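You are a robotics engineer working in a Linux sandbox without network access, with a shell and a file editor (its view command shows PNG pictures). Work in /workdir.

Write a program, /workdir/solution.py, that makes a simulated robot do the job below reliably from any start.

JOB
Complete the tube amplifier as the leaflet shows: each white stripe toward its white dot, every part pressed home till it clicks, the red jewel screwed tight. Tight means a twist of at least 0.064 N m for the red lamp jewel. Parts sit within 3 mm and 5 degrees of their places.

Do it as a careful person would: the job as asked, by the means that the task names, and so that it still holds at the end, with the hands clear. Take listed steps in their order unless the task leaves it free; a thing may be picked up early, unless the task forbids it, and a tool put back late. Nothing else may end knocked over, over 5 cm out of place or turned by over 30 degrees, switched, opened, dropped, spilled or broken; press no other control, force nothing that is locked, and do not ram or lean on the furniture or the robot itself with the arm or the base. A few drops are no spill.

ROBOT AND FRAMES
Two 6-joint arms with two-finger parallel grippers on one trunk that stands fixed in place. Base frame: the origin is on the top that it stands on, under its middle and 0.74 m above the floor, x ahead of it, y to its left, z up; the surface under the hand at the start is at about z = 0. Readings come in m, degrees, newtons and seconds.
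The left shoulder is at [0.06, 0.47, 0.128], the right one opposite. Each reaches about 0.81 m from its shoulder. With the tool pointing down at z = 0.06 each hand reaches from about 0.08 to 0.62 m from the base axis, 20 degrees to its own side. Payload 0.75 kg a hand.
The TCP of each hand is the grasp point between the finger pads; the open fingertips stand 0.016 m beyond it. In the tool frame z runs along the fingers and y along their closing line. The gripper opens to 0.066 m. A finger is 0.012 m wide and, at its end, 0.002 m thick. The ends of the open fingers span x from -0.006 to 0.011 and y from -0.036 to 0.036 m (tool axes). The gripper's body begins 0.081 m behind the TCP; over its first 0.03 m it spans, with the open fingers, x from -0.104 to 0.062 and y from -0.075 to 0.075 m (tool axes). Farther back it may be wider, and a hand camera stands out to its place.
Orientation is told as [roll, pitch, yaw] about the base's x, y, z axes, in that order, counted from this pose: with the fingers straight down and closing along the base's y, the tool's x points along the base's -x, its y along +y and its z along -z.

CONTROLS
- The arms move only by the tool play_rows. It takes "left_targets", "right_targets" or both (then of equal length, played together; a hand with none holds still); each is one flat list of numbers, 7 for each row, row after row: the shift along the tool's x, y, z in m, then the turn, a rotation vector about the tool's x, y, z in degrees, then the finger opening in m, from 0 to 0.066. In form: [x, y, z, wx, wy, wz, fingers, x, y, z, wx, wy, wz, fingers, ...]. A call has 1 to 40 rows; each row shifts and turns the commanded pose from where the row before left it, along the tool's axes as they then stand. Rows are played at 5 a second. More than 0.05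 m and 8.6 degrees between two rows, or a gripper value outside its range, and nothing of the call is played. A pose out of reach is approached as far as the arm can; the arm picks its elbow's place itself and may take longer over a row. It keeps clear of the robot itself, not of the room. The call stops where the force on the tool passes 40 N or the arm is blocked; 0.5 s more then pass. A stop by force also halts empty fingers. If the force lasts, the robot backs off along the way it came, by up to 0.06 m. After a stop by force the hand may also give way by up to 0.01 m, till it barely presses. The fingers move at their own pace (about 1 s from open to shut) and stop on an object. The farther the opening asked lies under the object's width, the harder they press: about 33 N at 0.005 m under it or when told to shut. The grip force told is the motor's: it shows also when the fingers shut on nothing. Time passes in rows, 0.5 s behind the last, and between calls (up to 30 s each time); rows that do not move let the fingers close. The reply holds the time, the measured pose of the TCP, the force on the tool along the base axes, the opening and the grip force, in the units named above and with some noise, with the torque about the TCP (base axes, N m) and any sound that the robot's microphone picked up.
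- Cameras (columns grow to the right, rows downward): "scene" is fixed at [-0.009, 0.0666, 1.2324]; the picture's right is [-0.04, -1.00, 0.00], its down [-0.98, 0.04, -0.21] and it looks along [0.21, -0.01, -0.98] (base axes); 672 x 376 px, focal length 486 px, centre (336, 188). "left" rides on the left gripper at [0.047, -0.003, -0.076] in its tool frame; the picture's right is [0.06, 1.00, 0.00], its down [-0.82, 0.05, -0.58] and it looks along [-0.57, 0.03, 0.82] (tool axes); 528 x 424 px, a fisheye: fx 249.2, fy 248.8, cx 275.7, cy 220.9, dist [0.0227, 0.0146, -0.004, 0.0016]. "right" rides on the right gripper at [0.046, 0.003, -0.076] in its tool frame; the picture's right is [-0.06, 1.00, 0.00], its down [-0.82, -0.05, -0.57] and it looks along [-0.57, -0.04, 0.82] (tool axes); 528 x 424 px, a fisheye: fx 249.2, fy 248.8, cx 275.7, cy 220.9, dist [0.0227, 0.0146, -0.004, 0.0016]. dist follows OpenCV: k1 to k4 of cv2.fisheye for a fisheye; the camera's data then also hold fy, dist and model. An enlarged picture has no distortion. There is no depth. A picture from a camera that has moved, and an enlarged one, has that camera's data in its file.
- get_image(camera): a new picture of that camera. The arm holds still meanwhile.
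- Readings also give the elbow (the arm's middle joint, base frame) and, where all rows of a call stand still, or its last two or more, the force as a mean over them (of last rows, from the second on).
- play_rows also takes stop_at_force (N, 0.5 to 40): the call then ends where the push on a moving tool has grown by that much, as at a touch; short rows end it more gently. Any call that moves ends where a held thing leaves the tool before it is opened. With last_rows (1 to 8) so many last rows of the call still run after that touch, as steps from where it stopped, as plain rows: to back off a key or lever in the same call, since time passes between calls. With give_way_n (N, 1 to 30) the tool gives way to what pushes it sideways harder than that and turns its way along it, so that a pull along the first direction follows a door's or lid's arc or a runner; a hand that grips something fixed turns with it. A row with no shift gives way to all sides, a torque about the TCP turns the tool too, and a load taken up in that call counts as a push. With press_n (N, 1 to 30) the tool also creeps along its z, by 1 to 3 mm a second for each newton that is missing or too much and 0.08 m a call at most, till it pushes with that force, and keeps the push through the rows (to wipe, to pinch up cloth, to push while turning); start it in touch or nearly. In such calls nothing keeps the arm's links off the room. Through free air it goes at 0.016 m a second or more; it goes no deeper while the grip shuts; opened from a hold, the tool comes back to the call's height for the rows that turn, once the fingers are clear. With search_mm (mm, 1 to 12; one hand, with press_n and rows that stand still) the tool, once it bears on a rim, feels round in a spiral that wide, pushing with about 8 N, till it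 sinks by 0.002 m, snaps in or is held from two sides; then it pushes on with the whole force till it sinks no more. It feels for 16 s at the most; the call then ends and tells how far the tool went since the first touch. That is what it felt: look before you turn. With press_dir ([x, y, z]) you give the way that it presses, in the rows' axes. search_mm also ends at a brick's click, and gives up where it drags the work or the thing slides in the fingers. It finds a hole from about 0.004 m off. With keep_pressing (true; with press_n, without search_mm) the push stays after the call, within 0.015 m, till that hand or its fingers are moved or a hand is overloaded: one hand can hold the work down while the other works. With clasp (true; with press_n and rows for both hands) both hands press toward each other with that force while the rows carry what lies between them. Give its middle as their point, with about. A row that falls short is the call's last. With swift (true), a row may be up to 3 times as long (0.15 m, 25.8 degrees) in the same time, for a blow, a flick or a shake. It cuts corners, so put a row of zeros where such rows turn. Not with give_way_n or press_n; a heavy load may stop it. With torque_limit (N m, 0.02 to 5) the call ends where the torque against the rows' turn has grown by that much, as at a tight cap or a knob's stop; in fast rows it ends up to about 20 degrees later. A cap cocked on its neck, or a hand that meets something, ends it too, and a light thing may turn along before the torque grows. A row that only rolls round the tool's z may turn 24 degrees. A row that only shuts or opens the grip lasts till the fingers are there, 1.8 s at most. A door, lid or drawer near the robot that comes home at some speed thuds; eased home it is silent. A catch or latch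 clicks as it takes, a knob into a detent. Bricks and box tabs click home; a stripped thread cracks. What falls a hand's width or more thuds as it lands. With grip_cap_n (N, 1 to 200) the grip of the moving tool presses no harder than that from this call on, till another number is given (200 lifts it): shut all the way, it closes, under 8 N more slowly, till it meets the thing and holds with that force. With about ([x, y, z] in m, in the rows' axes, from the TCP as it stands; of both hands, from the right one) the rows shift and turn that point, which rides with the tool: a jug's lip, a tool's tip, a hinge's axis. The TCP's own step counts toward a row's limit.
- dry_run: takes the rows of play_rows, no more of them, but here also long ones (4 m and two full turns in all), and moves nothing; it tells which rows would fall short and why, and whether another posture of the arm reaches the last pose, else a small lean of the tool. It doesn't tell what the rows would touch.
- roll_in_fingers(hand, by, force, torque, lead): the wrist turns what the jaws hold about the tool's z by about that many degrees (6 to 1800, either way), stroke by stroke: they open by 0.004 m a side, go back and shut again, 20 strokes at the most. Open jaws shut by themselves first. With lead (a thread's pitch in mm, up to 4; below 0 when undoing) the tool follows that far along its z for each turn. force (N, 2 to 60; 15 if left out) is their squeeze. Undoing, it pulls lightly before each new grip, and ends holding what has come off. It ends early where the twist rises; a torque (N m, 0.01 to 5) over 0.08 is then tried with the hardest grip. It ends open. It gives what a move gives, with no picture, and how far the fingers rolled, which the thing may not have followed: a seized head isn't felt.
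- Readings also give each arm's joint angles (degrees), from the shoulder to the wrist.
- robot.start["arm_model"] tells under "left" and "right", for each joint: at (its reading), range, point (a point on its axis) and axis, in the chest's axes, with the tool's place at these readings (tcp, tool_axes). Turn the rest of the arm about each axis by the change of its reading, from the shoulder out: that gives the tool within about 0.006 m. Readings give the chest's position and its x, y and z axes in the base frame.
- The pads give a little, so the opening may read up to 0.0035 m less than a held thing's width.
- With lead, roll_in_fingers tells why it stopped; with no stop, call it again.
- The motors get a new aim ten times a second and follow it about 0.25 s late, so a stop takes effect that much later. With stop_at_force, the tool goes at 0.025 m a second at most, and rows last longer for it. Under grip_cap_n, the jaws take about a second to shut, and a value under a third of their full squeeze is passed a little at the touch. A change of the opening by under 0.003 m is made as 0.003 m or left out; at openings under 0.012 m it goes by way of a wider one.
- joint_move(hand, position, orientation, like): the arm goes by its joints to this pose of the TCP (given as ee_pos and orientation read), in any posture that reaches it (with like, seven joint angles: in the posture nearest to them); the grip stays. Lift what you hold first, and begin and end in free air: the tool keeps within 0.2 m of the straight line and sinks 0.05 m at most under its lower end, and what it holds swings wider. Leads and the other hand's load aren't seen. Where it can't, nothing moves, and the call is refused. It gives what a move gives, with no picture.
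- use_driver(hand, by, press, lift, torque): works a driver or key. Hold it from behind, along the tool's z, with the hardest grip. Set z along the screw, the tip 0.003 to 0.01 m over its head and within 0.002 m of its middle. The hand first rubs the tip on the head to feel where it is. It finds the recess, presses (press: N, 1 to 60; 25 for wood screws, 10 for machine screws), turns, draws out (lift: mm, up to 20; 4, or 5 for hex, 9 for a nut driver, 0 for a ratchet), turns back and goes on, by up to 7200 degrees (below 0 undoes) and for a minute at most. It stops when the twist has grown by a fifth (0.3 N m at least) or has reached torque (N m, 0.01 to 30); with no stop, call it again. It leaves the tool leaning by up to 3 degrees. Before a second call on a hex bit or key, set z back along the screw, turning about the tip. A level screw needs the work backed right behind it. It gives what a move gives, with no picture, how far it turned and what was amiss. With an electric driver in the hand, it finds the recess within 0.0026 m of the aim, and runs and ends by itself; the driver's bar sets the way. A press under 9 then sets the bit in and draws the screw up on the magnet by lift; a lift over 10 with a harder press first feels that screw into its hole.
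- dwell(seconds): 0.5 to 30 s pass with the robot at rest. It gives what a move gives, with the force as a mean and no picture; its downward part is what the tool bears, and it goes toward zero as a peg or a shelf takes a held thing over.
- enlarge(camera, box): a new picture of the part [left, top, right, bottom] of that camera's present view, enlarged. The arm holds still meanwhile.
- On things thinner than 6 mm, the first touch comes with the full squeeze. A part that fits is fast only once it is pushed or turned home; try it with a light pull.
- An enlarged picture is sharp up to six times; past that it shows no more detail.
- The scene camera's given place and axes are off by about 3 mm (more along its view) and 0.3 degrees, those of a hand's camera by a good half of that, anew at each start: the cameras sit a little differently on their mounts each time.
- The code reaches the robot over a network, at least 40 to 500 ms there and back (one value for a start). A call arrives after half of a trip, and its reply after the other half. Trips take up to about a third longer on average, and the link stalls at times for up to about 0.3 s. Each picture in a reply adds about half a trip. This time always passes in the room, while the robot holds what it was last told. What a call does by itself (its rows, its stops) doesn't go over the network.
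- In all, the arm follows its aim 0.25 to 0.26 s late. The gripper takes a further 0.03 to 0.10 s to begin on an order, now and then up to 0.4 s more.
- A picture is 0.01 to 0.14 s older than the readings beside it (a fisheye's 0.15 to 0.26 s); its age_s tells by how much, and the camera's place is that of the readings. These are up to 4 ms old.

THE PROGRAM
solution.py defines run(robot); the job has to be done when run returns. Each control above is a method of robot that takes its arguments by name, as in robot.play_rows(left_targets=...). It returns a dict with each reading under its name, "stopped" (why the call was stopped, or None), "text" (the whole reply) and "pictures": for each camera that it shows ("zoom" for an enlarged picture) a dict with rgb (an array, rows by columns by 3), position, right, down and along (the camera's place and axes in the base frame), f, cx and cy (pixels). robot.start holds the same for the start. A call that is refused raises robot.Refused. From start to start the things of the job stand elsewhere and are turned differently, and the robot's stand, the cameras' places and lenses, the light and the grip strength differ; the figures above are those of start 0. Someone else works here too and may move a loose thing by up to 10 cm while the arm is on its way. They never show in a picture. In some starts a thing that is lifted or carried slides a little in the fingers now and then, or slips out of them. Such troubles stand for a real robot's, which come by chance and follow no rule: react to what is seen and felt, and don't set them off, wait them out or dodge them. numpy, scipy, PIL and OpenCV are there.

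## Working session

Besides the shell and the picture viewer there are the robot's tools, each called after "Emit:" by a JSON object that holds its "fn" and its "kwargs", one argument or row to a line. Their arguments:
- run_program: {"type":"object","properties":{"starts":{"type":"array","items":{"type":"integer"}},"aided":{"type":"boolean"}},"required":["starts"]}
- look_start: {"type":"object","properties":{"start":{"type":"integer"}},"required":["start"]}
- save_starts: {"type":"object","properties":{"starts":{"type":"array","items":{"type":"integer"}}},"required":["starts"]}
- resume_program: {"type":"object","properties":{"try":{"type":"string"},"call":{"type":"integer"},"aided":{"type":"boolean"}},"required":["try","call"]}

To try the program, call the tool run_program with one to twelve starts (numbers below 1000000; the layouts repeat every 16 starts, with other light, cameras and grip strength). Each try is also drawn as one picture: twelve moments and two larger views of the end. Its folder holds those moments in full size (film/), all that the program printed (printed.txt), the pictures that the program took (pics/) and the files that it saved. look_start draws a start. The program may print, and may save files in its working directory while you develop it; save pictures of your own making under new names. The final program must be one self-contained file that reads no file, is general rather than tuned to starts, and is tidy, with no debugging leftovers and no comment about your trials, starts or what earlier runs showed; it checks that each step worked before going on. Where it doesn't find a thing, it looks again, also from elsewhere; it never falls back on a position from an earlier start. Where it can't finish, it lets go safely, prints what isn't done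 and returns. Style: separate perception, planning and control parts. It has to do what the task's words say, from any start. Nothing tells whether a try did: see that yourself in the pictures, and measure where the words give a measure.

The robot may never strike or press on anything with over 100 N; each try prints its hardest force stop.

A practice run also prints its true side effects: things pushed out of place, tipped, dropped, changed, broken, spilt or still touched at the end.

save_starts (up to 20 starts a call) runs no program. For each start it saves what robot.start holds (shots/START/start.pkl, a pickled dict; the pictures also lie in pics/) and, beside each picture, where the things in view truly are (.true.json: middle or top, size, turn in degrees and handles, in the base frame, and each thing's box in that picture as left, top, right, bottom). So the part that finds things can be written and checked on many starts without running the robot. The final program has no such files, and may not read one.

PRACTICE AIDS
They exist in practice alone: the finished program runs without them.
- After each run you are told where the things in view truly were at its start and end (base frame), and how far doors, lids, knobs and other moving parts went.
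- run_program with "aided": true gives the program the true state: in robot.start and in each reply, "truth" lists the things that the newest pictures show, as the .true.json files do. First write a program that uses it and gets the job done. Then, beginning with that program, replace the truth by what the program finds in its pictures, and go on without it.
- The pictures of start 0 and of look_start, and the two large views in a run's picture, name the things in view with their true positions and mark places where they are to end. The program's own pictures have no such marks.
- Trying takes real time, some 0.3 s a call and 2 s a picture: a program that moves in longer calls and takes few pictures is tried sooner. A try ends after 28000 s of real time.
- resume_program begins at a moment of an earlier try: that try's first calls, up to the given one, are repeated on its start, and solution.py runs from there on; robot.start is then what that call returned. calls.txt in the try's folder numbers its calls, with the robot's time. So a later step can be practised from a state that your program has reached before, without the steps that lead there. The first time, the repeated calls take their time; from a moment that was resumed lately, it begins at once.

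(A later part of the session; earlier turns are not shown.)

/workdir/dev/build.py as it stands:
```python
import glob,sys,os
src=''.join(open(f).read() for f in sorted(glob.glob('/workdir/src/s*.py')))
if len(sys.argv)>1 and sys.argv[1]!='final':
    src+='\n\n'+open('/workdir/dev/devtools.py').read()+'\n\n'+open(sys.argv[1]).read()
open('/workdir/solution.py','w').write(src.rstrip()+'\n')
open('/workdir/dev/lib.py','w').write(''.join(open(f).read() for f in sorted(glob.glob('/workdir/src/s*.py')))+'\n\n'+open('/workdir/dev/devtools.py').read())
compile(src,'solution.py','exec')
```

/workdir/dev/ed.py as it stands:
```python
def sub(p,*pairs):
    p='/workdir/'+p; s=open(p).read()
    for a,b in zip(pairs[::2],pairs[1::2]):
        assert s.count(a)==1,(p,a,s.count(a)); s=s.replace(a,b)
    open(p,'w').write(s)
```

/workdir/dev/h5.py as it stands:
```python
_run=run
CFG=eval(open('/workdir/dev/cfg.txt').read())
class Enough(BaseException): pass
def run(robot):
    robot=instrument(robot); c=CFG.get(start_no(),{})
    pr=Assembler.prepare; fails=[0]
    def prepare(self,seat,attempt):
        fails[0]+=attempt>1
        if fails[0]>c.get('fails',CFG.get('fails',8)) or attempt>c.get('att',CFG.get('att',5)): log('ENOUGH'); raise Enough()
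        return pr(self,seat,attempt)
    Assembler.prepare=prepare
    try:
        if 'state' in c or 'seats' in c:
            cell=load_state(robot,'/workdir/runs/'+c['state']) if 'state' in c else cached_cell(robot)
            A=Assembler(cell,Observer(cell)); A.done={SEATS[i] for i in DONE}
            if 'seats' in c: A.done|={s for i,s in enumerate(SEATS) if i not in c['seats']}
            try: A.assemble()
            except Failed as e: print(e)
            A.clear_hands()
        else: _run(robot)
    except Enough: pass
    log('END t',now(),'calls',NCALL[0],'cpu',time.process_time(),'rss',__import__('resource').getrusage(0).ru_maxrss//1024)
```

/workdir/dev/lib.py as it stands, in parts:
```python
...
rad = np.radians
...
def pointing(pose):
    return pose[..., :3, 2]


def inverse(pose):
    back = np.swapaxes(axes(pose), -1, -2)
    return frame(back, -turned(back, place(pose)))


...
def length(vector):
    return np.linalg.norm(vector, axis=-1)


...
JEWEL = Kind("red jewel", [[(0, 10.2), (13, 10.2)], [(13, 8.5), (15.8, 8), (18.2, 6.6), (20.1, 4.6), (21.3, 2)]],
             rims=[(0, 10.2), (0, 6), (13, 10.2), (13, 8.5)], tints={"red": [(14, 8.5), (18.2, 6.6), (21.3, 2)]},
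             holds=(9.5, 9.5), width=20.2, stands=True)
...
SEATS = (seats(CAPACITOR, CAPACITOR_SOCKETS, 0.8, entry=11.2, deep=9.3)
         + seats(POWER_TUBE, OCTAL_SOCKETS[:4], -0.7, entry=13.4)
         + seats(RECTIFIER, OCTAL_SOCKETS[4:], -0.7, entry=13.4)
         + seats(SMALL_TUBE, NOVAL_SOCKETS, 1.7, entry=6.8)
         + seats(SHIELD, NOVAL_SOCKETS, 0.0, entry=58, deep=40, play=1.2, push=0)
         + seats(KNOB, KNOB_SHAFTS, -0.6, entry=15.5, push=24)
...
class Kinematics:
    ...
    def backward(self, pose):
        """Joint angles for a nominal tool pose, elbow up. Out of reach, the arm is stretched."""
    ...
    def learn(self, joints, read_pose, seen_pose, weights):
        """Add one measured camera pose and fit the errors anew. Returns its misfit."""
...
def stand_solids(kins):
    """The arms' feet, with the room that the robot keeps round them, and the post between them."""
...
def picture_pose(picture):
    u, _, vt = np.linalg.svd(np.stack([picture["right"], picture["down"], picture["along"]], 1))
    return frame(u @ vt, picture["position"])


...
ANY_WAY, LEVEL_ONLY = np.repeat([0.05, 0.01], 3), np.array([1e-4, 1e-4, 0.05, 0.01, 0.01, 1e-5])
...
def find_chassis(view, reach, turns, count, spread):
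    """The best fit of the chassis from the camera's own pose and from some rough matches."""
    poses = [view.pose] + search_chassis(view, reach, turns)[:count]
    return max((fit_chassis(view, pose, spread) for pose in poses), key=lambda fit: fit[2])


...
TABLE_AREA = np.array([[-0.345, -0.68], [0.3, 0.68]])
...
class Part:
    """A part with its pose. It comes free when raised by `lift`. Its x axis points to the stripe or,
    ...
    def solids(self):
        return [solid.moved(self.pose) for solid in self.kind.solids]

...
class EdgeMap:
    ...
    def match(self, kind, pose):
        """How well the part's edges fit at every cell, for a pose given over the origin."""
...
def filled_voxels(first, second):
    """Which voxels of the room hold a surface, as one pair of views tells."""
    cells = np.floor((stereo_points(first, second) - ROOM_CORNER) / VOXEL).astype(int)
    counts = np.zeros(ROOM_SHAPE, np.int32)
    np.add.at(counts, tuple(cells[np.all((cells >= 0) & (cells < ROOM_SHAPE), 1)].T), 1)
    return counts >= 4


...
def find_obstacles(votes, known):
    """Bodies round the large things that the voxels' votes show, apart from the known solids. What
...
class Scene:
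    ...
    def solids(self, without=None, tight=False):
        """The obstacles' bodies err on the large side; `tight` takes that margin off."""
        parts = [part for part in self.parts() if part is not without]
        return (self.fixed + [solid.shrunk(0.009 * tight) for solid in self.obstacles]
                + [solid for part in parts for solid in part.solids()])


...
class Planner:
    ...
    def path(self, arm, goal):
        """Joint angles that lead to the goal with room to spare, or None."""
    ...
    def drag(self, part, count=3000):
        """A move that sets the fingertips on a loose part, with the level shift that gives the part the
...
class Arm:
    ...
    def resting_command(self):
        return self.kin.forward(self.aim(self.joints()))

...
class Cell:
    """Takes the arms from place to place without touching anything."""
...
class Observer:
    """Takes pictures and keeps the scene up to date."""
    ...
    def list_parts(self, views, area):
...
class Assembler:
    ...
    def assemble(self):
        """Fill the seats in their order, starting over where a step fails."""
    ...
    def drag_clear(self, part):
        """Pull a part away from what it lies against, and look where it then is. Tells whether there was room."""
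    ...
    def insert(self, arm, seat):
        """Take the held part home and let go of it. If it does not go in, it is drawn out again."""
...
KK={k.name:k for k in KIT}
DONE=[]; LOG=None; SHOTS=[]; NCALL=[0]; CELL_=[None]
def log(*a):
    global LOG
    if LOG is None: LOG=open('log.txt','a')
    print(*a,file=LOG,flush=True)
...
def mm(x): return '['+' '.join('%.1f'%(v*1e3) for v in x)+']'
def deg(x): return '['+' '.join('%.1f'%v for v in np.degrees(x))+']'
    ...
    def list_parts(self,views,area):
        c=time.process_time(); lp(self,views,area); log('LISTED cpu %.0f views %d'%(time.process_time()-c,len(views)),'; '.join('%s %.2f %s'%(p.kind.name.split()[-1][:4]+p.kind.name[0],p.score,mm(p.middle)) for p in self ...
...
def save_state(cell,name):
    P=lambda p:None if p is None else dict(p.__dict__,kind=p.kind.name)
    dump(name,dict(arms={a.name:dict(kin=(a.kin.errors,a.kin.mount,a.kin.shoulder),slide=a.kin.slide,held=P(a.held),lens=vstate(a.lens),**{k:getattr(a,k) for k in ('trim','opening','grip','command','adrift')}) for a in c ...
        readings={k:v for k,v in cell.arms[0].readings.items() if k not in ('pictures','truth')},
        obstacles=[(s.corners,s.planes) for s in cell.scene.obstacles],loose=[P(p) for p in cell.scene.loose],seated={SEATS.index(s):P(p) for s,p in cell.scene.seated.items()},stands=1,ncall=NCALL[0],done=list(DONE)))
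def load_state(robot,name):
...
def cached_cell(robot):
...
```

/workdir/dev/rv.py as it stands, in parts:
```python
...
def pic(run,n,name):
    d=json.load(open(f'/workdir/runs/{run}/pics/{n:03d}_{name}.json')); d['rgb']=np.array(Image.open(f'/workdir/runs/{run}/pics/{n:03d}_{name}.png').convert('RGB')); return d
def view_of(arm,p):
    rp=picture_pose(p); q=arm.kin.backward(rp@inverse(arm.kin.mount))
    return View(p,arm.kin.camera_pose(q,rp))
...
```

```bash
cd /workdir; ls runs/030_start174; cat runs/030_start174/printed.txt; ls runs/030_start174/pics | grep png | head -90 | tr '\n' ' '; wc -l runs/030_start174/calls.txt; sed -n '1375,1400p' runs/030_start174/calls.txt | cut -c1-200; cat src/s3_kinematics.py
```

```text
calls.txt
film
film.png
pics
printed.txt
solution.py
black power tube 3: the black power tube slipped out of the fingers
pointer knob 3: the pointer knob slipped out of the fingers
pointer knob 3: no pointer knob was seen where a hand can take it
pointer knob 3: no pointer knob was seen where a hand can take it
pointer knob 3: no pointer knob was seen where a hand can take it
pointer knob 3: no pointer knob was seen where a hand can take it
pointer knob 3: no pointer knob was seen where a hand can take it
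pointer knob 3: no pointer knob was seen where a hand can take it
pointer knob 3: no pointer knob was seen where a hand can take it
pointer knob 3: no pointer knob was seen where a hand can take it
pointer knob 3: no pointer knob was seen where a hand can take it
pointer knob 3: no pointer knob was seen where a hand can take it
pointer knob 3: no pointer knob was seen where a hand can take it
pointer knob 3: no pointer knob was seen where a hand can take it
pointer knob 3: no pointer knob was seen where a hand can take it
pointer knob 3: given up after 14 attempts
Not done: pointer knob 3, red jewel
000_left.png 000_right.png 000_scene.png 007_left.png 011_left.png 014_left.png 018_left.png 022_left.png 026_left.png 029_left.png 033_left.png 037_left.png 042_right.png 046_right.png 049_right.png 053_right.png 057_right.png 061_right.png 064_right.png 068_right.png 072_right.png 077_zoom.png 078_zoom.png 079_left.png 082_left.png 086_zoom.png 087_zoom.png 088_left.png 091_left.png 095_zoom.png 096_zoom.png 097_left.png 1007_zoom.png 1009_zoom.png 100_left.png 1017_zoom.png 1019_zoom.png 1027_zoom.png 1029_zoom.png 1032_zoom.png 1033_zoom.png 104_zoom.png 1052_zoom.png 1053_zoom.png 1058_zoom.png 105_zoom.png 106_left.png 1076_zoom.png 1090_zoom.png 1092_zoom.png 109_left.png 1105_zoom.png 1106_zoom.png 1127_zoom.png 113_zoom.png 1143_zoom.png 1145_zoom.png 114_zoom.png 1154_zoom.png 1156_zoom.png 115_left.png 1162_zoom.png 1164_zoom.png 1181_zoom.png 1182_zoom.png 118_left.png 1203_zoom.png 1217_zoom.png 1219_zoom.png 121_zoom.png 1227_zoom.png 1229_zoom.png 122_zoom.png 1235_zoom.png 1237_zoom.png 123_left.png 1256_zoom.png 1257_zoom.png 1277_zoom.png 127_left.png 1292_zoom.png 1294_zoom.png 130_zoom.png 131_zoom.png 1321_zoom.png 1322_zoom.png 132_left.png 1345_zoom.png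 1359_zoom.png 135_left.png 2746 runs/030_start174/calls.txt
1375 1833.3 s enlarge
1376 1835.0 s play_rows
1377 1836.1 s dwell
1378 1836.1 s enlarge
1379 1836.3 s enlarge
1380 1839.9 s play_rows
1381 1867.6 s play_rows
1382 1868.7 s dwell
1383 1868.8 s enlarge
1384 1869.0 s enlarge
1385 1870.8 s play_rows
1386 1871.9 s dwell
1387 1872.2 s enlarge
1388 1872.3 s enlarge
1389 1874.1 s play_rows
1390 1875.2 s dwell
1391 1875.3 s enlarge
1392 1875.5 s enlarge
1393 1876.7 s play_rows
1394 1877.8 s dwell
1395 1877.9 s enlarge
1396 1878.0 s enlarge
1397 1879.7 s play_rows
1398 1880.8 s dwell
1399 1880.8 s enlarge
1400 1880.9 s enlarge
# ======================================================================================
# The arms: kinematics and calibration
# ======================================================================================

SIDES = {"left": -1.0, "right": 1.0}
UPPER_ARM = np.array([0.06, 0.0, 0.3])
FOREARM, HAND_LENGTH = 0.3, 0.2
JOINT_LOW = np.array([-120.0, -100, 22, -170, 12, -173])
JOINT_HIGH = np.array([150.0, 69, 176, 170, 124, 173])
PARKED = np.array([0.0, -19, 91, 0, 109, 0])
WIDE_OPEN = 0.066


class Kinematics:
    """One arm's nominal kinematics in the robot's base frame, and its errors.

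    The errors are fitted to camera poses that were measured against the chassis. They are:
    six joint offsets, three joint compliances, the shift and the lean of the arm's foot in
    the chassis frame, and the shift and the turn of the camera on its mount.
    """

    SPREAD = np.r_[20.0, [2.5] * 5, 0.05, 0.15, 0.3, 0.3, 0.3, 0.003, [rad(0.4)] * 2,
                   [0.002] * 3, [rad(0.2)] * 3]

    def __init__(self, name, shoulder, mount, chassis_guess):
        self.side, self.shoulder, self.mount = SIDES[name], np.asarray(shoulder, float), mount
        self.prior = np.zeros(len(self.SPREAD))
        self.prior[9:11] = -np.asarray(chassis_guess)
        self.sightings, self.slide = [], np.eye(4)
        self._set_errors(self.prior.copy())

    def _set_errors(self, errors):
        self.errors = errors
        lean = rot([errors[12], errors[13], 0])
        self.foot = self.slide @ frame(lean, self.shoulder - lean @ self.shoulder + errors[9:12])
        self.mount_error = frame(rot(errors[17:20]), errors[14:17])
        self.true_shoulder = transform(self.foot, self.shoulder)

    def allow_for(self, slide):
        """Take the chassis frame to have changed by this pose."""
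        self.slide = slide @ self.slide
        self._set_errors(self.errors)

    def chain(self, joints):
        """The elbow's and the wrist's place and the tool's pose, by the nominal model."""
        q, s = np.moveaxis(rad(joints), -1, 0), self.side
        turn = rot_z(s * q[0]) @ rot_y(q[1])
        elbow = self.shoulder + turn @ UPPER_ARM
        turn = turn @ rot_y(q[2])
        wrist = elbow + FOREARM * turn[..., 2]
        turn = turn @ rot_z(s * q[3]) @ rot_y(q[4]) @ rot_z(s * q[5])
        return elbow, wrist, frame(turn, wrist + HAND_LENGTH * turn[..., 2])

    def forward(self, joints):
        return self.chain(joints)[2]

    def backward(self, pose):
        """Joint angles for a nominal tool pose, elbow up. Out of reach, the arm is stretched."""
        x, y, z = np.moveaxis(place(pose) - HAND_LENGTH * pointing(pose) - self.shoulder, -1, 0)
        heading, out = np.arctan2(y, x), np.hypot(x, y)
        upper, crank = length(UPPER_ARM), np.arctan2(UPPER_ARM[0], UPPER_ARM[2])
        cosine = np.clip((out ** 2 + z ** 2 - upper ** 2 - FOREARM ** 2) / (2 * upper * FOREARM), -1, 1)
        bend = np.arccos(cosine)
        rise = np.arctan2(out, z) - np.arctan2(FOREARM * np.sin(bend), upper + FOREARM * cosine)
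        rest = np.swapaxes(rot_z(heading) @ rot_y(rise + bend), -1, -2) @ axes(pose)
        return np.degrees(np.stack([self.side * heading, rise - crank, bend + crank,
                                    self.side * np.arctan2(rest[..., 1, 2], rest[..., 0, 2]),
                                    np.arccos(np.clip(rest[..., 2, 2], -1, 1)),
                                    self.side * np.arctan2(rest[..., 2, 1], -rest[..., 2, 0])], -1))

    @staticmethod
    def gravity_torques(joints):
        """What the arm's own weight puts on each joint, in N m."""
        _, lift, elbow, roll, pitch, _ = np.moveaxis(rad(joints), -1, 0)
        fore, hand = lift + elbow, 0.71
        on_pitch = hand * (np.sin(fore) * np.cos(roll) * np.cos(pitch) + np.cos(fore) * np.sin(pitch))
        on_roll = -hand * np.sin(fore) * np.sin(roll) * np.sin(pitch)
        on_elbow = 5.6 * np.sin(fore) + hand * (np.sin(fore) * np.cos(pitch)
                                                + np.cos(fore) * np.cos(roll) * np.sin(pitch))
        on_lift = on_elbow + 29.4 * (UPPER_ARM[0] * np.cos(lift) + UPPER_ARM[2] * np.sin(lift))
        return np.stack([0 * lift, on_lift, on_elbow, on_roll, on_pitch, 0 * lift], -1)

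    def joint_errors(self, joints):
        give = np.zeros(6)
        give[[1, 2, 4]] = self.errors[6:9]
        return self.errors[:6] + give * self.gravity_torques(joints)

    def true_chain(self, joints):
        """Like chain, but where the links truly are in the chassis frame."""
        elbow, wrist, tool = self.chain(joints + self.joint_errors(joints))
        return transform(self.foot, elbow), transform(self.foot, wrist), self.foot @ tool

    def true_pose(self, joints):
        return self.true_chain(joints)[2]

    def correction(self, joints):
        """What turns a pose that was read at these joint angles into the true one."""
        return self.true_pose(joints) @ inverse(self.forward(joints))

    def joints_for(self, pose):
        """The joint readings at which the tool truly has this pose."""
        true = self.backward(inverse(self.foot) @ pose)
        return true - self.joint_errors(true - self.errors[:6])

    def room(self, joints):
        """How many degrees the nearest joint is from a limit or a singular posture."""
        worst = np.inf
        for angles in (joints, joints + self.errors[:6]):
            worst = np.minimum(worst, np.minimum(angles - JOINT_LOW, JOINT_HIGH - angles).min(-1))
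        return worst

    def camera_pose(self, joints, read_pose):
        return self.correction(joints) @ read_pose @ self.mount_error

    def camera_in_tool(self):
        return self.mount @ self.mount_error

    def learn(self, joints, read_pose, seen_pose, weights):
        """Add one measured camera pose and fit the errors anew. Returns its misfit."""
        self.sightings.append((joints, read_pose, seen_pose, weights))

        def misfits(errors):
            self._set_errors(errors)
            gaps = []
            for q, read, seen, weight in self.sightings:
                gap = self.camera_pose(q, read) @ inverse(seen)
                gaps.append(weight @ np.r_[rot_vector(gap[:3, :3]), transform(gap, DECK_MIDDLE) - DECK_MIDDLE])
            return np.concatenate(gaps + [(errors - self.prior) / self.SPREAD])

        fit = least_squares(misfits, self.errors, x_scale=self.SPREAD, max_nfev=12, ftol=1e-4)
        return np.linalg.norm(misfits(fit.x)[:-len(self.SPREAD)][-6:])
```

```bash
cd /workdir; sed -n '1340,1378p' runs/030_start174/calls.txt | cut -c1-100 | tr '\n' ';'; echo; ls runs/030_start174/pics | grep png | sed 's/_.*//' | sort -n | awk '$1>1300 && $1<1480' | tr '\n' ' '; cat runs/030_start174/pics/011_left.json | head -40; cat dev/t67.py | head -40;
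```

```text
1340 1799.3 s dwell;1341 1799.4 s enlarge;1342 1799.5 s enlarge;1343 1804.2 s play_rows;1344 1805.4 s dwell;1345 1805.6 s enlarge;1346 1805.7 s enlarge;1347 1812.1 s play_rows;1348 1813.3 s play_rows;1349 1814.3 s dwell;1350 1814.4 s enlarge;1351 1814.6 s enlarge;1352 1816.4 s play_rows;1353 1817.5 s dwell;1354 1817.6 s enlarge;1355 1817.7 s enlarge;1356 1819.5 s play_rows;1357 1820.6 s dwell;1358 1820.7 s enlarge;1359 1820.8 s enlarge;1360 1822.5 s play_rows;1361 1823.5 s dwell;1362 1823.7 s enlarge;1363 1823.8 s enlarge;1364 1825.4 s play_rows;1365 1826.5 s dwell;1366 1826.6 s enlarge;1367 1826.8 s enlarge;1368 1828.6 s play_rows;1369 1829.7 s dwell;1370 1829.8 s enlarge;1371 1829.9 s enlarge;1372 1832.0 s play_rows;1373 1833.1 s dwell;1374 1833.2 s enlarge;1375 1833.3 s enlarge;1376 1835.0 s play_rows;1377 1836.1 s dwell;1378 1836.1 s enlarge;
1321 1322 1345 1359 1361 1384 1385 1390 1405 1406 1409 1410 1413 1414 1418 1419 1422 1423 1426 1427 1430 1431 1434 1435 1438 1439 1442 1443 1446 1447 1451 1452 1455 1456 1459 1460 1463 1464 1467 1468 1472 1473 1476 1477 {"position": [0.1855, 0.1109, 0.2522], "right": [0.0069, 1.0, -0.0061], "down": [0.6117, 0.0007, 0.7911], "along": [0.7911, -0.0091, -0.6116], "f": 249.2, "cx": 275.7, "cy": 220.9, "fy": 248.8, "dist": [0.0227, 0.0146, -0.004, 0.0016], "model": "fisheye", "age_s": 0.219}from rv import *
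import time
hard=pickle.load(open('/workdir/data/hard0.pkl','rb'))+pickle.load(open('/workdir/data/hard1.pkl','rb'))
def path(self, arm, goal, mode):
    start, balls = arm.joints(), arm.balls()
    solids = self.surroundings(arm) + [CLUTTER]
    ends = np.stack([start, goal])
    end_gaps = np.stack([arm_gaps(arm.kin, ends, balls, solids[:-1]), arm_gaps(arm.kin, ends, balls, solids[-1:])])
    def clear(joints):
        from_ends = length((joints[:, None] - ends) * JOINT_LEVERS)
        needed = np.minimum(end_gaps[:, None] - 0.002 + 0.12 * from_ends, TRAVEL_GAP).min(-1)
        return ((arm_gaps(arm.kin, joints, balls, solids[:-1]) > needed[0])
                & (arm_gaps(arm.kin, joints, balls, solids[-1:]) > needed[1]))
    def passable(a, b):
        return clear(np.linspace(a, b, int(length((b - a) * JOINT_LEVERS) / 0.015) + 3)[1:-1]).all()
    def way_out(joints,step):
        for _ in range(8):
            near = self.rng.normal(joints, step / JOINT_LEVERS, (80, 6))
            near = near[(arm.kin.room(near) > 0) & clear(near)]
            if mode==1: key=length((near - PARKED) * JOINT_LEVERS)
            else: key=-place(arm.kin.true_pose(near))[:,2]
            joints = next((q for q in near[np.argsort(key)] if passable(joints, q)), joints)
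            yield joints
    if passable(start, goal): return [goal],0
    for k,spread in enumerate((12, 30, 6, 50, 20)):
        nodes = self.stepping_stones(arm.kin, start, goal, spread)
        extra=[q for e in ends for q in way_out(e,(0.012,0.02,0.006)[k%3])] if mode and k else np.zeros((0,6))
        route = shortest_route(np.r_[ends, extra, nodes[clear(nodes)][:70-len(extra)*2]], passable)
        if route: return route,k+1
    return None,9
for mode in map(int,sys.argv[1:]):
  for f,i in hard:
    cell=load_state(R(),f); P=cell.planner; t=time.time()
    r=[path(P,cell.arms[i],PARKED,mode) for _ in range(10)]
    print(mode,f[14:],[k for _,k in r],[len(x) for x,_ in r if x],'%.1f'%((time.time()-t)/10),flush=True)
```

```bash
cd /workdir; sed -n '1300,1340p' runs/030_start174/calls.txt | cut -c1-100 | tr '\n' ';'; cat > dev/t69.py <<'E'
from rv import *
import lib
run='030_start174'
class RR(R): start=pickle.load(open('/workdir/shots/174/start.pkl','rb'))
cell=Cell(RR()); 
for arm,ns in zip(cell.arms,([7,11,14,18,22,26,29,33,37],[42,46,49,53,57,61,64,68,72])):
    for i,n in enumerate(ns):
        p=pic(run,n,arm.name); v=view_of(arm,p); rp=picture_pose(p); q=arm.kin.backward(rp@inverse(arm.kin.mount))
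        pose,w,met=find_chassis(v,*(((0.1,0.22),rad(np.arange(-16,17,4)),6) if i==0 else ((0.016,0.016),rad([-3,0,3]),2)),ANY_WAY)
        print(arm.name,n,met,arm.kin.learn(q,v.read_pose,pose,w) if met>=110 else None)
names={int(m[1]):m[2] for f in os.listdir(f'/workdir/runs/{run}/pics') if (m:=re.match(r'(\d+)_(\w+)\.png',f))}
order=sorted(names); Z=[];F=[]
for i,n in enumerate(order):
    if names[n]=='zoom' and n<400:
        k=i
        while k<len(order) and names[order[k]]=='zoom': k+=1
        if k==len(order): break
        arm=cell.arms[names[order[k]]=='right']; Z.append(view_of(arm,pic(run,n,'zoom')))
        if k==i+1: F.append((view_of(arm,pic(run,order[k],arm.name)),view_of(arm,pic(run,order[k+1],arm.name))))
print(len(Z),len(F))
sc=cell.scene; sc.obstacles=stand_solids([a.kin for a in cell.arms])
sc.obstacles+=find_obstacles(sum(filled_voxels(*(p if (p[1].eye-p[0].eye)@p[0].pose[:3,0]>0 else p[::-1])) for p in F),sc.solids())
O=Observer(cell); O.list_parts(Z,TABLE_AREA)
print([(p.kind.name,round(p.score,2),mm(p.middle)) for p in sc.loose])
sc.loose=[p for p in sc.loose if p.kind is JEWEL]
for s in SEATS[:15]: sc.seated[s]=Part(s.kind,s.pose.copy(),stripe_seen=True)
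lib.DONE[:]=range(15); lib.NCALL[0]=1400
os.makedirs(f'/workdir/runs/{run}/re',exist_ok=True); save_state(cell,f'/workdir/runs/{run}/re/1')
E
cd dev; python3 t69.py
```

```text
1300 1746.1 s play_rows;1301 1747.0 s play_rows;1302 1747.8 s play_rows;1303 1749.3 s play_rows;1304 1751.0 s play_rows;1305 1752.6 s play_rows;1306 1753.4 s play_rows;1307 1754.2 s play_rows;1308 1755.0 s play_rows;1309 1755.8 s play_rows;1310 1756.6 s play_rows;1311 1757.4 s play_rows;1312 1758.2 s play_rows;1313 1759.2 s play_rows;1314 1760.2 s play_rows;1315 1762.0 s play_rows;1316 1763.1 s dwell;1317 1763.2 s enlarge;1318 1763.3 s enlarge;1319 1764.6 s play_rows;1320 1765.4 s joint_move;1321 1768.6 s play_rows;1322 1769.7 s dwell;1323 1769.8 s enlarge;1324 1771.3 s play_rows;1325 1772.7 s play_rows;1326 1773.5 s play_rows;1327 1774.7 s play_rows;1328 1775.5 s play_rows;1329 1776.5 s play_rows;1330 1777.9 s play_rows;1331 1786.2 s play_rows;1332 1788.4 s play_rows;1333 1789.2 s joint_move;1334 1792.4 s play_rows;1335 1795.2 s play_rows;1336 1796.3 s dwell;1337 1796.4 s enlarge;1338 1796.6 s enlarge;1339 1798.2 s play_rows;1340 1799.3 s dwell;left 7 291 0.09951664594495495
left 11 267 0.7480449068524986
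left 14 245 1.3079605087504536
left 18 249 0.7138668847522045
left 22 278 0.9420523817272594
left 26 203 1.424711618968218
left 29 247 1.3133686017568207
left 33 192 1.561395607253
left 37 194 1.560412990201505
right 42 216 0.05961728226040375
right 46 231 0.2833678220384154
right 49 144 1.1384490746538305
right 53 158 0.9762545648938907
right 57 174 2.0667788438007424
right 61 83 None
right 64 237 1.3848395504092799
right 68 111 1.8851983198411364
right 72 114 1.3940946397313816
66 26
[('pointer knob', np.float64(0.81), '[-254.9 -343.1 9.5]'), ('pointer knob', np.float64(0.79), '[-162.2 -184.3 14.6]'), ('brown rectifier', np.float64(0.76), '[-131.2 469.6 15.5]'), ('pointer knob', np.float64(0.76), '[65.7 -343.9 18.4]'), ('blue capacitor', np.float64(0.74), '[214.2 280.4 15.7]'), ('black power tube', np.float64(0.7), '[178.3 31.9 15.7]'), ('tube shield', np.float64(0.7), '[-46.1 -314.3 40.0]'), ('black power tube', np.float64(0.69), '[-218.0 289.3 15.7]'), ('black power tube', np.float64(0.68), '[-11.6 246.3 57.2]'), ('black power tube', np.float64(0.67), '[-177.7 289.3 18.1]'), ('tube shield', np.float64(0.66), '[12.9 -400.1 22.2]'), ('tube shield', np.float64(0.64), '[-87.3 -265.5 22.2]'), ('small tube', np.float64(0.6), '[-97.9 -408.2 18.9]'), ('small tube', np.float64(0.59), '[21.8 -340.4 19.0]'), ('red jewel', np.float64(0.59), '[127.5 -341.1 18.1]'), ('blue capacitor', np.float64(0.57), '[-165.5 69.2 21.4]'), ('small tube', np.float64(0.5), '[-171.9 31.1 10.0]')]
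```

```bash
cd /workdir; python3 - <<'E'
import sys; sys.path.insert(0,'dev')
from ed import sub
s=open('dev/h5.py').read()
s=s.replace("""            cell=load_state(robot,'/workdir/runs/'+c['state']) if 'state' in c else cached_cell(robot)
""","""            live=dict(robot.start)
            cell=load_state(robot,'/workdir/runs/'+c['state']) if 'state' in c else cached_cell(robot)
            if c.get('live'):
                cell.arms[0].readings.update(live)
                for a in cell.arms: a.command,a.adrift=a.resting_command(),True
""")
s=s.replace("""            try: A.assemble()
""","""            try:
                if 'drag' in c: drag_test(A,c)
                else: A.assemble()
""")
s=s.replace("def run(robot):","""def drag_test(A,c):
    sc=A.scene
    for kind in c['drag']:
        for part in [p for p in sc.loose if p.kind is KK[kind]][:2]:
            if part not in sc.loose: continue
            before=part.middle; plan=A.planner.drag(part); log('DRAGTEST',kind,mm(before),deg(pointing(part.pose)),plan and (plan[0].arm.name,plan[0].cost,mm(plan[1])))
            try: A.drag_clear(part)
            except Failed as e: log('DRAGFAIL',e)
            now_=min((p for p in sc.loose if p.kind is part.kind),key=lambda p:length(p.middle-before),default=None)
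            log('DRAGGED',now_ and mm(now_.middle-before),now_ and deg(pointing(now_.pose)))
def run(robot):""")
open('dev/h5.py','w').write(s)
E
echo "{'fails':14,'att':8,174:dict(state='030_start174/re/1.pkl',live=1)}" > dev/cfg.txt; python3 dev/build.py dev/h5.py
```

```text
(no output)
```

Emit:
{"fn": "resume_program", "kwargs": {
  "try": "030_start174",
  "call": 1334
}}

```text
start 174: the program ran to its end; ended at 2513 s after 517 calls; force stops 0; side effects: none; picture: runs/033_start174/film.png
truly, at the start (base frame, m): amplifier chassis middle [0.347, 0.03, 0.069], turned -90.0 degrees; small tube middle [0.175, 0.06, 0.01], turned -156.0 degrees; small tube middle [0.369, -0.311, 0.019], turned 143.0 degrees; small tube middle [0.249, -0.379, 0.019], turned 99.0 degrees; blue capacitor middle [0.182, 0.098, 0.022], turned -83.0 degrees; blue capacitor middle [0.561, 0.309, 0.016], turned -45.0 degrees; brown rectifier tube middle [0.216, 0.498, 0.017], turned 161.0 degrees; black power tube middle [0.335, 0.275, 0.058], turned -113.0 degrees; black power tube middle [0.17, 0.318, 0.019], turned 149.0 degrees; black power tube middle [0.129, 0.318, 0.015], turned 138.0 degrees; black power tube middle [0.526, 0.061, 0.015], turned -30.0 degrees; tube shield middle [0.26, -0.236, 0.022], turned -38.0 degrees; tube shield middle [0.3, -0.285, 0.04], turned -78.0 degrees; tube shield middle [0.359, -0.371, 0.022], turned 97.0 degrees; pointer knob middle [0.185, -0.155, 0.015], turned -143.0 degrees; pointer knob middle [0.093, -0.314, 0.01], turned -116.0 degrees
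truly, at the end (base frame, m): amplifier chassis middle [0.347, 0.03, 0.069], turned -90.0 degrees; small tube middle [0.278, 0.07, 0.087], turned -89.0 degrees; small tube middle [0.278, 0.124, 0.087], turned -90.0 degrees; small tube middle [0.278, 0.178, 0.087], turned -90.0 degrees; blue capacitor middle [0.417, -0.036, 0.092], turned -13.0 degrees; blue capacitor middle [0.417, 0.018, 0.092], turned 89.0 degrees; brown rectifier tube middle [0.343, -0.107, 0.111], turned -91.0 degrees; black power tube middle [0.343, 0.172, 0.104], turned -89.0 degrees; black power tube middle [0.343, 0.106, 0.104], turned -89.0 degrees; black power tube middle [0.343, 0.04, 0.104], turned -90.0 degrees; black power tube middle [0.343, -0.026, 0.104], turned -90.0 degrees; tube shield middle [0.278, 0.07, 0.088], turned -171.0 degrees; tube shield middle [0.278, 0.178, 0.088], turned -41.0 degrees; tube shield middle [0.278, 0.124, 0.088], turned -168.0 degrees; pointer knob middle [0.281, -0.03, 0.067], turned -89.0 degrees; pointer knob middle [0.281, -0.076, 0.067], turned -89.0 degrees
pointer knob 3: no pointer knob was seen where a hand can take it
pointer knob 3: the pointer knob is not where it was seen
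pointer knob 3: no pointer knob was seen where a hand can take it
```

```bash
cd /workdir; grep -v "^    #" runs/033_start174/log.txt | cut -c1-330 | head -70
```

```text
FILL@1400 t1792 15 pointer knob 3 attempt 1
TAKE@1400 t1792 
GET_AT@1400 t1792 
SURVEY@1400 t1792 ()
LISTED cpu 63 views 50 jewer 0.57 [127.4 -340.9 17.8]; knobp 0.38 [-225.2 -399.4 9.4]
!! take@1504 Failed: no pointer knob was seen where a hand can take it
FILL@1504 t1884 15 pointer knob 3 attempt 2
TAKE@1504 t1884 
  confirm@1508 pointer knob r=False score [0.28] moved [0.0 0.0 0.0] turn [0.0 0.0 0.0] at [-225.2 -399.4 -0.0] axis [0.0 0.0] roll 179.3 known 0 stripes ['89:0.15'] cpu 0.1
!! take@1508 Lost: the pointer knob is not where it was seen
FILL@1508 t1919 15 pointer knob 3 attempt 3
SURVEY@1508 t1919 (array([[-0.345, -0.68 ],
       [ 0.3  ,  0.68 ]]),)
LISTED cpu 68 views 52 jewer 0.59 [127.4 -340.9 18.0]; knobp 0.42 [92.0 -75.4 65.7]
FOLLOW_CHASSIS@1615 t2018 
  SLIDE [-0.1 0.1 0.0] [0.0 0.0 -0.0]
  SLIDE [-0.1 0.1 0.0] [0.0 0.0 -0.0]
TAKE@1627 t2065 
GET_AT@1627 t2065 
DRAG_CLEAR@1627 t2065 
SURVEY@1627 t2065 ()
LISTED cpu 77 views 48 jewer 0.56 [126.9 -341.4 17.9]; knobp 0.64 [-225.5 -398.5 12.6]
!! take@1726 Failed: no pointer knob was seen where a hand can take it
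FILL@1726 t2160 15 pointer knob 3 attempt 4
TAKE@1726 t2160 
  confirm@1729 pointer knob r=True score [0.63] moved [-0.6 -2.5 0.0] turn [1.3 2.8 -0.3] at [-230.2 -409.5 12.6] axis [24.6 51.7] roll 154.5 known 2 stripes ['-0:0.94'] cpu 0.2
CLOSE_ON@1729 t2198 right tilt 32 at [-224.3 -394.6 20.1] q[  67.   19.  134.   -4.   84. -170.]
LIFT@1734 t2204 
REGRASP_FOR@1737 t2208 
PUT_DOWN@1737 t2208 
TAKE@1742 t2223 
  confirm@1745 pointer knob r=True score [0.68] moved [-0.4 0.2 0.5] turn [3.0 0.9 2.0] at [-203.8 -31.5 -0.0] axis [0.0 -0.0] roll 178.5 known 2 stripes ['-0:0.69'] cpu 0.2
CLOSE_ON@1745 t2230 right tilt 8 at [-204.6 -30.1 19.3] q[ 79.  28.  91.   5.  53. -42.]
LIFT@1750 t2236 
LINE_UP@1753 t2239 
  measure_held@1759 pointer knob r=ok score [0.52 0.51] moved [0.1 0.5 -0.2] turn [-0.0 0.1 -0.8] grip [2.4 0.3 9.1] axis [-7.8 0.1] known 2 stripes ['0:0.97', '-1:0.47'] cpu 0.2
FEEL_IN@1759 t2256 tilt 7.8 q[ 64.  24.  81.  -7.  78. 127.]
  POISE tries 6 [0.1 0.3 1.7]
  SINK from [0.1 0.3 21.2] to [0.4 -0.7 1.3] tcp [0.2 -1.0 1.3] calls 3 [-0.8, -0.1, 1.6] {}
PRESS@1774 t2270 
  LEAN 4.0 [0.1 -1.0 1.3] [0.8 -0.5 0.3] [0.9, 1.6, 5.4] [-0.04, 0.06, 0.07] {}
  LEAN 4.0 [0.1 -1.0 1.1] [0.8 -0.5 0.2] [0.3, 0.5, 7.9] [0.02, 0.02, 0.05] {}
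  LEAN 4.0 [0.1 -1.0 0.9] [0.7 -0.4 0.2] [0.9, 2.6, 13.2] [-0.05, 0.05, 0.01] {}
  LEAN 4.0 [0.1 -0.7 -0.2] [0.6 -0.4 0.0] [-0.6, -0.6, 17.2] [0.02, 0.2, 0.11] {'snap': 1}
CHECK@1781 t2277 
  measure_at_rest@1784 pointer knob r=0.747 score [0.65 0.62] moved [0.2 0.1 0.2] turn [-0.7 0.5 0.3] at [-65.6 -105.5 56.5] axis [0.1 0.1] roll 0.4 known 2 stripes ['-0:1.17', '-1:0.97'] cpu 0.2
FILL@1784 t2278 16 red jewel attempt 1
TAKE@1784 t2278 
  confirm@1788 red jewel r=True score [0.63] moved [-0.6 0.3 0.0] turn [0.4 -0.2 0.0] at [126.2 -341.4 7.3] axis [0.3 1.9] roll 179.9 known 0 stripes [] cpu 0.1
CLOSE_ON@1788 t2288 right tilt 0 at [123.7 -339.3 26.2] q[  23.   25.   95.   -3.   60. -125.]
LIFT@1792 t2293 
REGRASP_FOR@1795 t2296 
LINE_UP@1795 t2296 
  measure_held@1802 red jewel r=ok score [0.42 0.44] moved [0.6 -0.2 0.9] turn [0.1 0.2 0.0] grip [3.5 0.1 6.6] axis [0.4 -0.1] known 0 stripes [] cpu 0.1
FEEL_IN@1802 t2303 tilt 0.4 q[ 59.  12.  99.  -1.  67. -90.]
  POISE tries 2 [0.0 0.3 -0.3]
  SINK from [0.0 0.3 16.2] to [-0.0 -0.3 2.4] tcp [-0.0 -0.4 2.4] calls 3 [1.1, 2.6, 2.0] {}
PRESS@1809 t2311 
CHECK@1811 t2314 
  measure_at_rest@1814 red jewel r=0.683 score [0.63 0.53] moved [-0.1 0.0 -0.4] turn [-0.4 -0.7 -0.0] at [-71.9 -157.4 59.0] axis [-0.8 0.2] roll -0.1 known 0 stripes [] cpu 0.1
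SCREW_TIGHT@1814 t2315 
STROKE@1817 t2321 right n9 tilt 8
STROKE@1821 t2328 right n9 tilt 8
STROKE@1825 t2339 right n9 tilt 8
STROKE@1829 t2350 right n9 tilt 8
STROKE@1834 t2361 right n9 tilt 8
STROKE@1840 t2372 right n9 tilt 8
STROKE@1845 t2383 right n9 tilt 8
STROKE@1850 t2395 right n9 tilt 8
STROKE@1856 t2406 right n9 tilt 8
```

View /workdir/runs/033_start174/film.png

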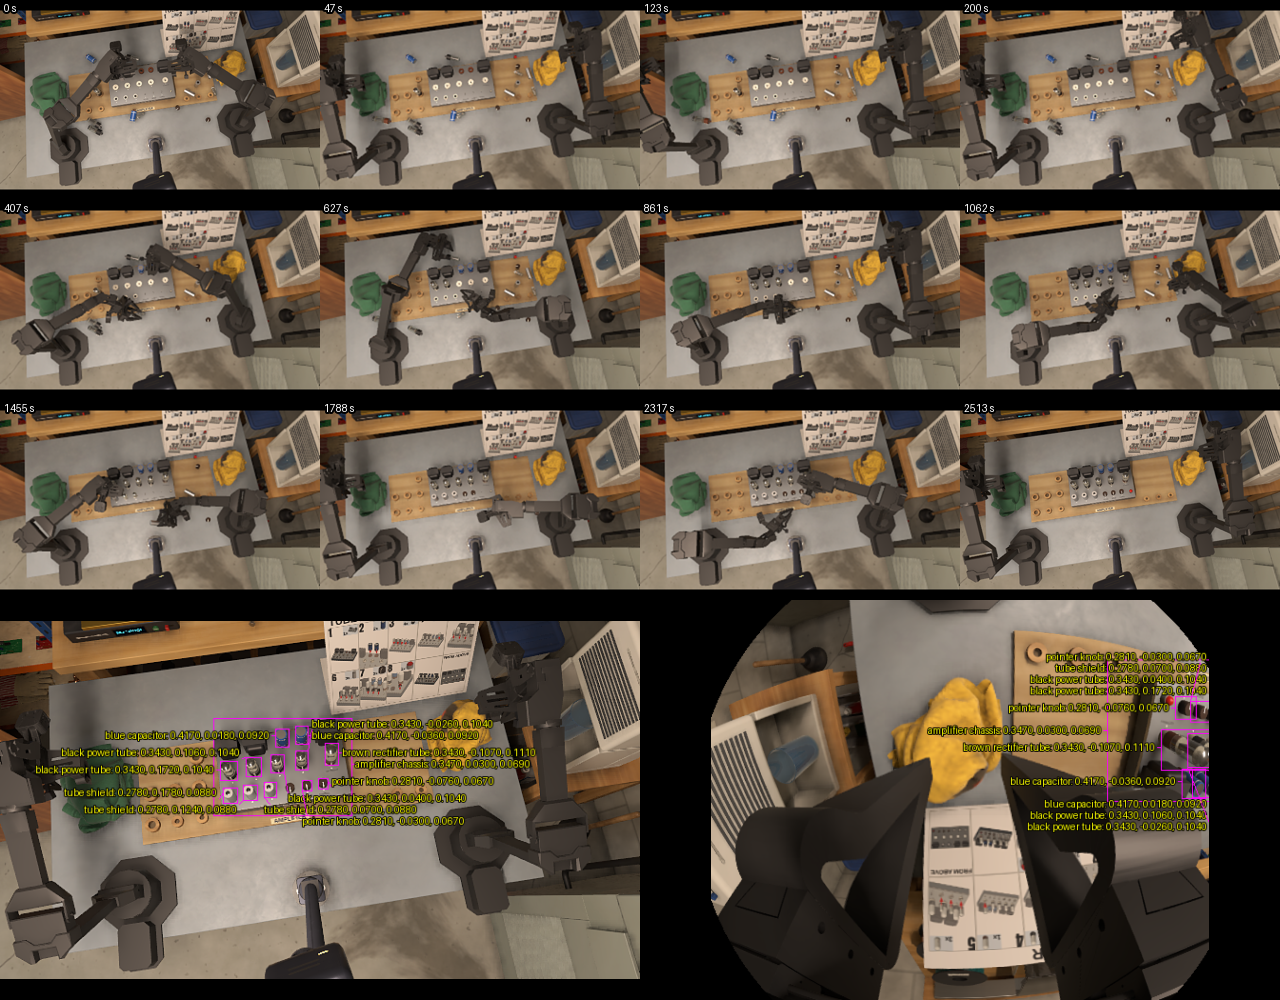

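```bash
cd /workdir; tail -22 runs/033_start174/log.txt | grep -v "^    #" | cut -c1-250; echo "{'fails':14,'att':8,0:dict(seats=[],drag=['red jewel','pointer knob']),3:dict(seats=[],drag=['pointer knob','tube shield']),6:dict(seats=[],drag=['red jewel','pointer knob'])}" > dev/cfg.txt; python3 dev/build.py dev/h5.py
```

```text
STROKE@1900 t2487 right n9 tilt 8
  measure_at_rest@1913 red jewel r=0.667 score [0.59 0.54] moved [-0.1 0.2 -0.2] turn [-0.3 -0.4 -0.0] at [-72.0 -156.8 56.8] axis [-0.4 0.3] roll 0.0 known 0 stripes [] cpu 0.1
CLEAR_HANDS@1913 t2500 
END t 2513.1 calls 1917 cpu 221.225793683 rss 470
```

Emit:
{"fn": "run_program", "kwargs": {
  "starts": [0,3,6]
}}

```text
start 0: the program ran to its end; ended at 165 s after 105 calls; force stops 0; side effects: none; picture: runs/034_start0/film.png
truly, at the start (base frame, m): amplifier chassis middle [0.347, 0.13, 0.069], turned -90.0 degrees; small tube middle [0.173, 0.185, 0.01], turned 176.0 degrees; small tube middle [0.423, -0.124, 0.019], turned 173.0 degrees; small tube middle [0.39, -0.264, 0.019], turned -166.0 degrees; blue capacitor middle [0.167, 0.306, 0.016], turned 72.0 degrees; blue capacitor middle [0.213, 0.445, 0.025], turned -9.0 degrees; brown rectifier tube middle [0.196, 0.585, 0.017], turned 96.0 degrees; black power tube middle [0.335, 0.375, 0.058], turned -113.0 degrees; black power tube middle [0.398, 0.461, 0.024], turned -62.0 degrees; black power tube middle [0.375, 0.527, 0.025], turned 114.0 degrees; black power tube middle [0.287, 0.508, 0.024], turned -22.0 degrees; tube shield middle [0.171, -0.059, 0.013], turned -14.0 degrees; tube shield middle [0.3, -0.185, 0.04], turned -78.0 degrees; tube shield middle [0.251, -0.204, 0.022], turned -39.0 degrees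; pointer knob middle [0.163, -0.112, 0.01], turned 112.0 degrees; pointer knob middle [0.094, -0.193, 0.01], turned 91.0 degrees
truly, at the end (base frame, m): amplifier chassis middle [0.347, 0.13, 0.069], turned -90.0 degrees; small tube middle [0.173, 0.185, 0.01], turned 176.0 degrees; small tube middle [0.423, -0.124, 0.019], turned 173.0 degrees; small tube middle [0.39, -0.264, 0.019], turned -166.0 degrees; blue capacitor middle [0.167, 0.306, 0.016], turned 72.0 degrees; blue capacitor middle [0.213, 0.445, 0.025], turned -9.0 degrees; brown rectifier tube middle [0.196, 0.585, 0.017], turned 96.0 degrees; black power tube middle [0.335, 0.375, 0.058], turned -113.0 degrees; black power tube middle [0.398, 0.461, 0.024], turned -62.0 degrees; black power tube middle [0.375, 0.527, 0.025], turned 114.0 degrees; black power tube middle [0.287, 0.508, 0.024], turned -22.0 degrees; tube shield middle [0.171, -0.059, 0.013], turned -14.0 degrees; tube shield middle [0.3, -0.185, 0.04], turned -78.0 degrees; tube shield middle [0.251, -0.204, 0.022], turned -39.0 degrees; pointer knob middle [0.163, -0.112, 0.01], turned 112.0 degrees; pointer knob middle [0.11, -0.191, 0.01], turned 91.0 degrees

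start 3: the program ran to its end; ended at 150 s after 102 calls; force stops 0; side effects: none; picture: runs/034_start3/film.png
truly, at the start (base frame, m): amplifier chassis middle [0.347, -0.07, 0.069], turned -90.0 degrees; small tube middle [0.165, -0.194, 0.01], turned 64.0 degrees; small tube middle [0.457, -0.434, 0.019], turned -95.0 degrees; small tube middle [0.209, -0.533, 0.01], turned 43.0 degrees; blue capacitor middle [0.197, 0.17, 0.025], turned 57.0 degrees; blue capacitor middle [0.245, 0.245, 0.045], turned -97.0 degrees; brown rectifier tube middle [0.142, 0.307, 0.017], turned -140.0 degrees; black power tube middle [0.335, 0.175, 0.058], turned -113.0 degrees; black power tube middle [0.4, 0.324, 0.024], turned -91.0 degrees; black power tube middle [0.313, 0.279, 0.025], turned -137.0 degrees; black power tube middle [0.228, 0.433, 0.015], turned -104.0 degrees; tube shield middle [0.179, -0.042, 0.019], turned 82.0 degrees; tube shield middle [0.3, -0.385, 0.04], turned -78.0 degrees; tube shield middle [0.276, -0.432, 0.022], turned 154.0 degrees; pointer knob middle [0.127, -0.268, 0.01], turned -34.0 degrees; pointer knob middle [0.581, -0.145, 0.01], turned -45.0 degrees
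truly, at the end (base frame, m): amplifier chassis middle [0.347, -0.07, 0.069], turned -90.0 degrees; small tube middle [0.165, -0.194, 0.01], turned 64.0 degrees; small tube middle [0.457, -0.434, 0.019], turned -95.0 degrees; small tube middle [0.209, -0.533, 0.01], turned 43.0 degrees; blue capacitor middle [0.197, 0.17, 0.025], turned 57.0 degrees; blue capacitor middle [0.245, 0.245, 0.045], turned -97.0 degrees; brown rectifier tube middle [0.142, 0.307, 0.017], turned -140.0 degrees; black power tube middle [0.335, 0.175, 0.058], turned -113.0 degrees; black power tube middle [0.4, 0.324, 0.024], turned -91.0 degrees; black power tube middle [0.313, 0.279, 0.025], turned -137.0 degrees; black power tube middle [0.228, 0.433, 0.015], turned -104.0 degrees; tube shield middle [0.179, -0.042, 0.019], turned 82.0 degrees; tube shield middle [0.3, -0.385, 0.04], turned -79.0 degrees; tube shield middle [0.276, -0.432, 0.022], turned 154.0 degrees; pointer knob middle [0.142, -0.265, 0.01], turned -34.0 degrees; pointer knob middle [0.603, -0.143, 0.01], turned -43.0 degrees

start 6: the program ran to its end; ended at 177 s after 138 calls; force stops 0; side effects: none; picture: runs/034_start6/film.png
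truly, at the start (base frame, m): amplifier chassis middle [0.344, 0.031, 0.069], turned -90.0 degrees; small tube middle [0.211, -0.187, 0.019], turned -46.0 degrees; small tube middle [0.139, -0.346, 0.01], turned -147.0 degrees; small tube middle [0.416, -0.382, 0.019], turned 53.0 degrees; blue capacitor middle [0.165, 0.246, 0.016], turned 41.0 degrees; blue capacitor middle [0.388, 0.36, 0.025], turned 118.0 degrees; brown rectifier tube middle [0.173, 0.342, 0.023], turned -131.0 degrees; black power tube middle [0.332, 0.276, 0.058], turned -113.0 degrees; black power tube middle [0.289, 0.389, 0.024], turned -179.0 degrees; black power tube middle [0.446, 0.325, 0.024], turned -103.0 degrees; black power tube middle [0.535, 0.023, 0.015], turned -164.0 degrees; tube shield middle [0.19, -0.005, 0.022], turned -101.0 degrees; tube shield middle [0.298, -0.284, 0.04], turned -78.0 degrees; tube shield middle [0.417, -0.243, 0.022], turned -10.0 degrees; pointer knob middle [0.219, -0.256, 0.019], turned -50.0 degrees; pointer knob middle [0.184, -0.348, 0.015], turned 130.0 degrees
truly, at the end (base frame, m): amplifier chassis middle [0.344, 0.031, 0.069], turned -90.0 degrees; small tube middle [0.211, -0.187, 0.019], turned -46.0 degrees; small tube middle [0.139, -0.346, 0.01], turned -147.0 degrees; small tube middle [0.416, -0.382, 0.019], turned 53.0 degrees; blue capacitor middle [0.165, 0.246, 0.016], turned 41.0 degrees; blue capacitor middle [0.388, 0.36, 0.025], turned 118.0 degrees; brown rectifier tube middle [0.173, 0.342, 0.023], turned -131.0 degrees; black power tube middle [0.332, 0.276, 0.058], turned -113.0 degrees; black power tube middle [0.289, 0.389, 0.024], turned -179.0 degrees; black power tube middle [0.446, 0.325, 0.024], turned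 -103.0 degrees; black power tube middle [0.535, 0.023, 0.015], turned -164.0 degrees; tube shield middle [0.19, -0.005, 0.022], turned -101.0 degrees; tube shield middle [0.298, -0.284, 0.04], turned -78.0 degrees; tube shield middle [0.417, -0.243, 0.022], turned -10.0 degrees; pointer knob middle [0.208, -0.249, 0.019], turned -50.0 degrees; pointer knob middle [0.184, -0.348, 0.015], turned 130.0 degrees
```

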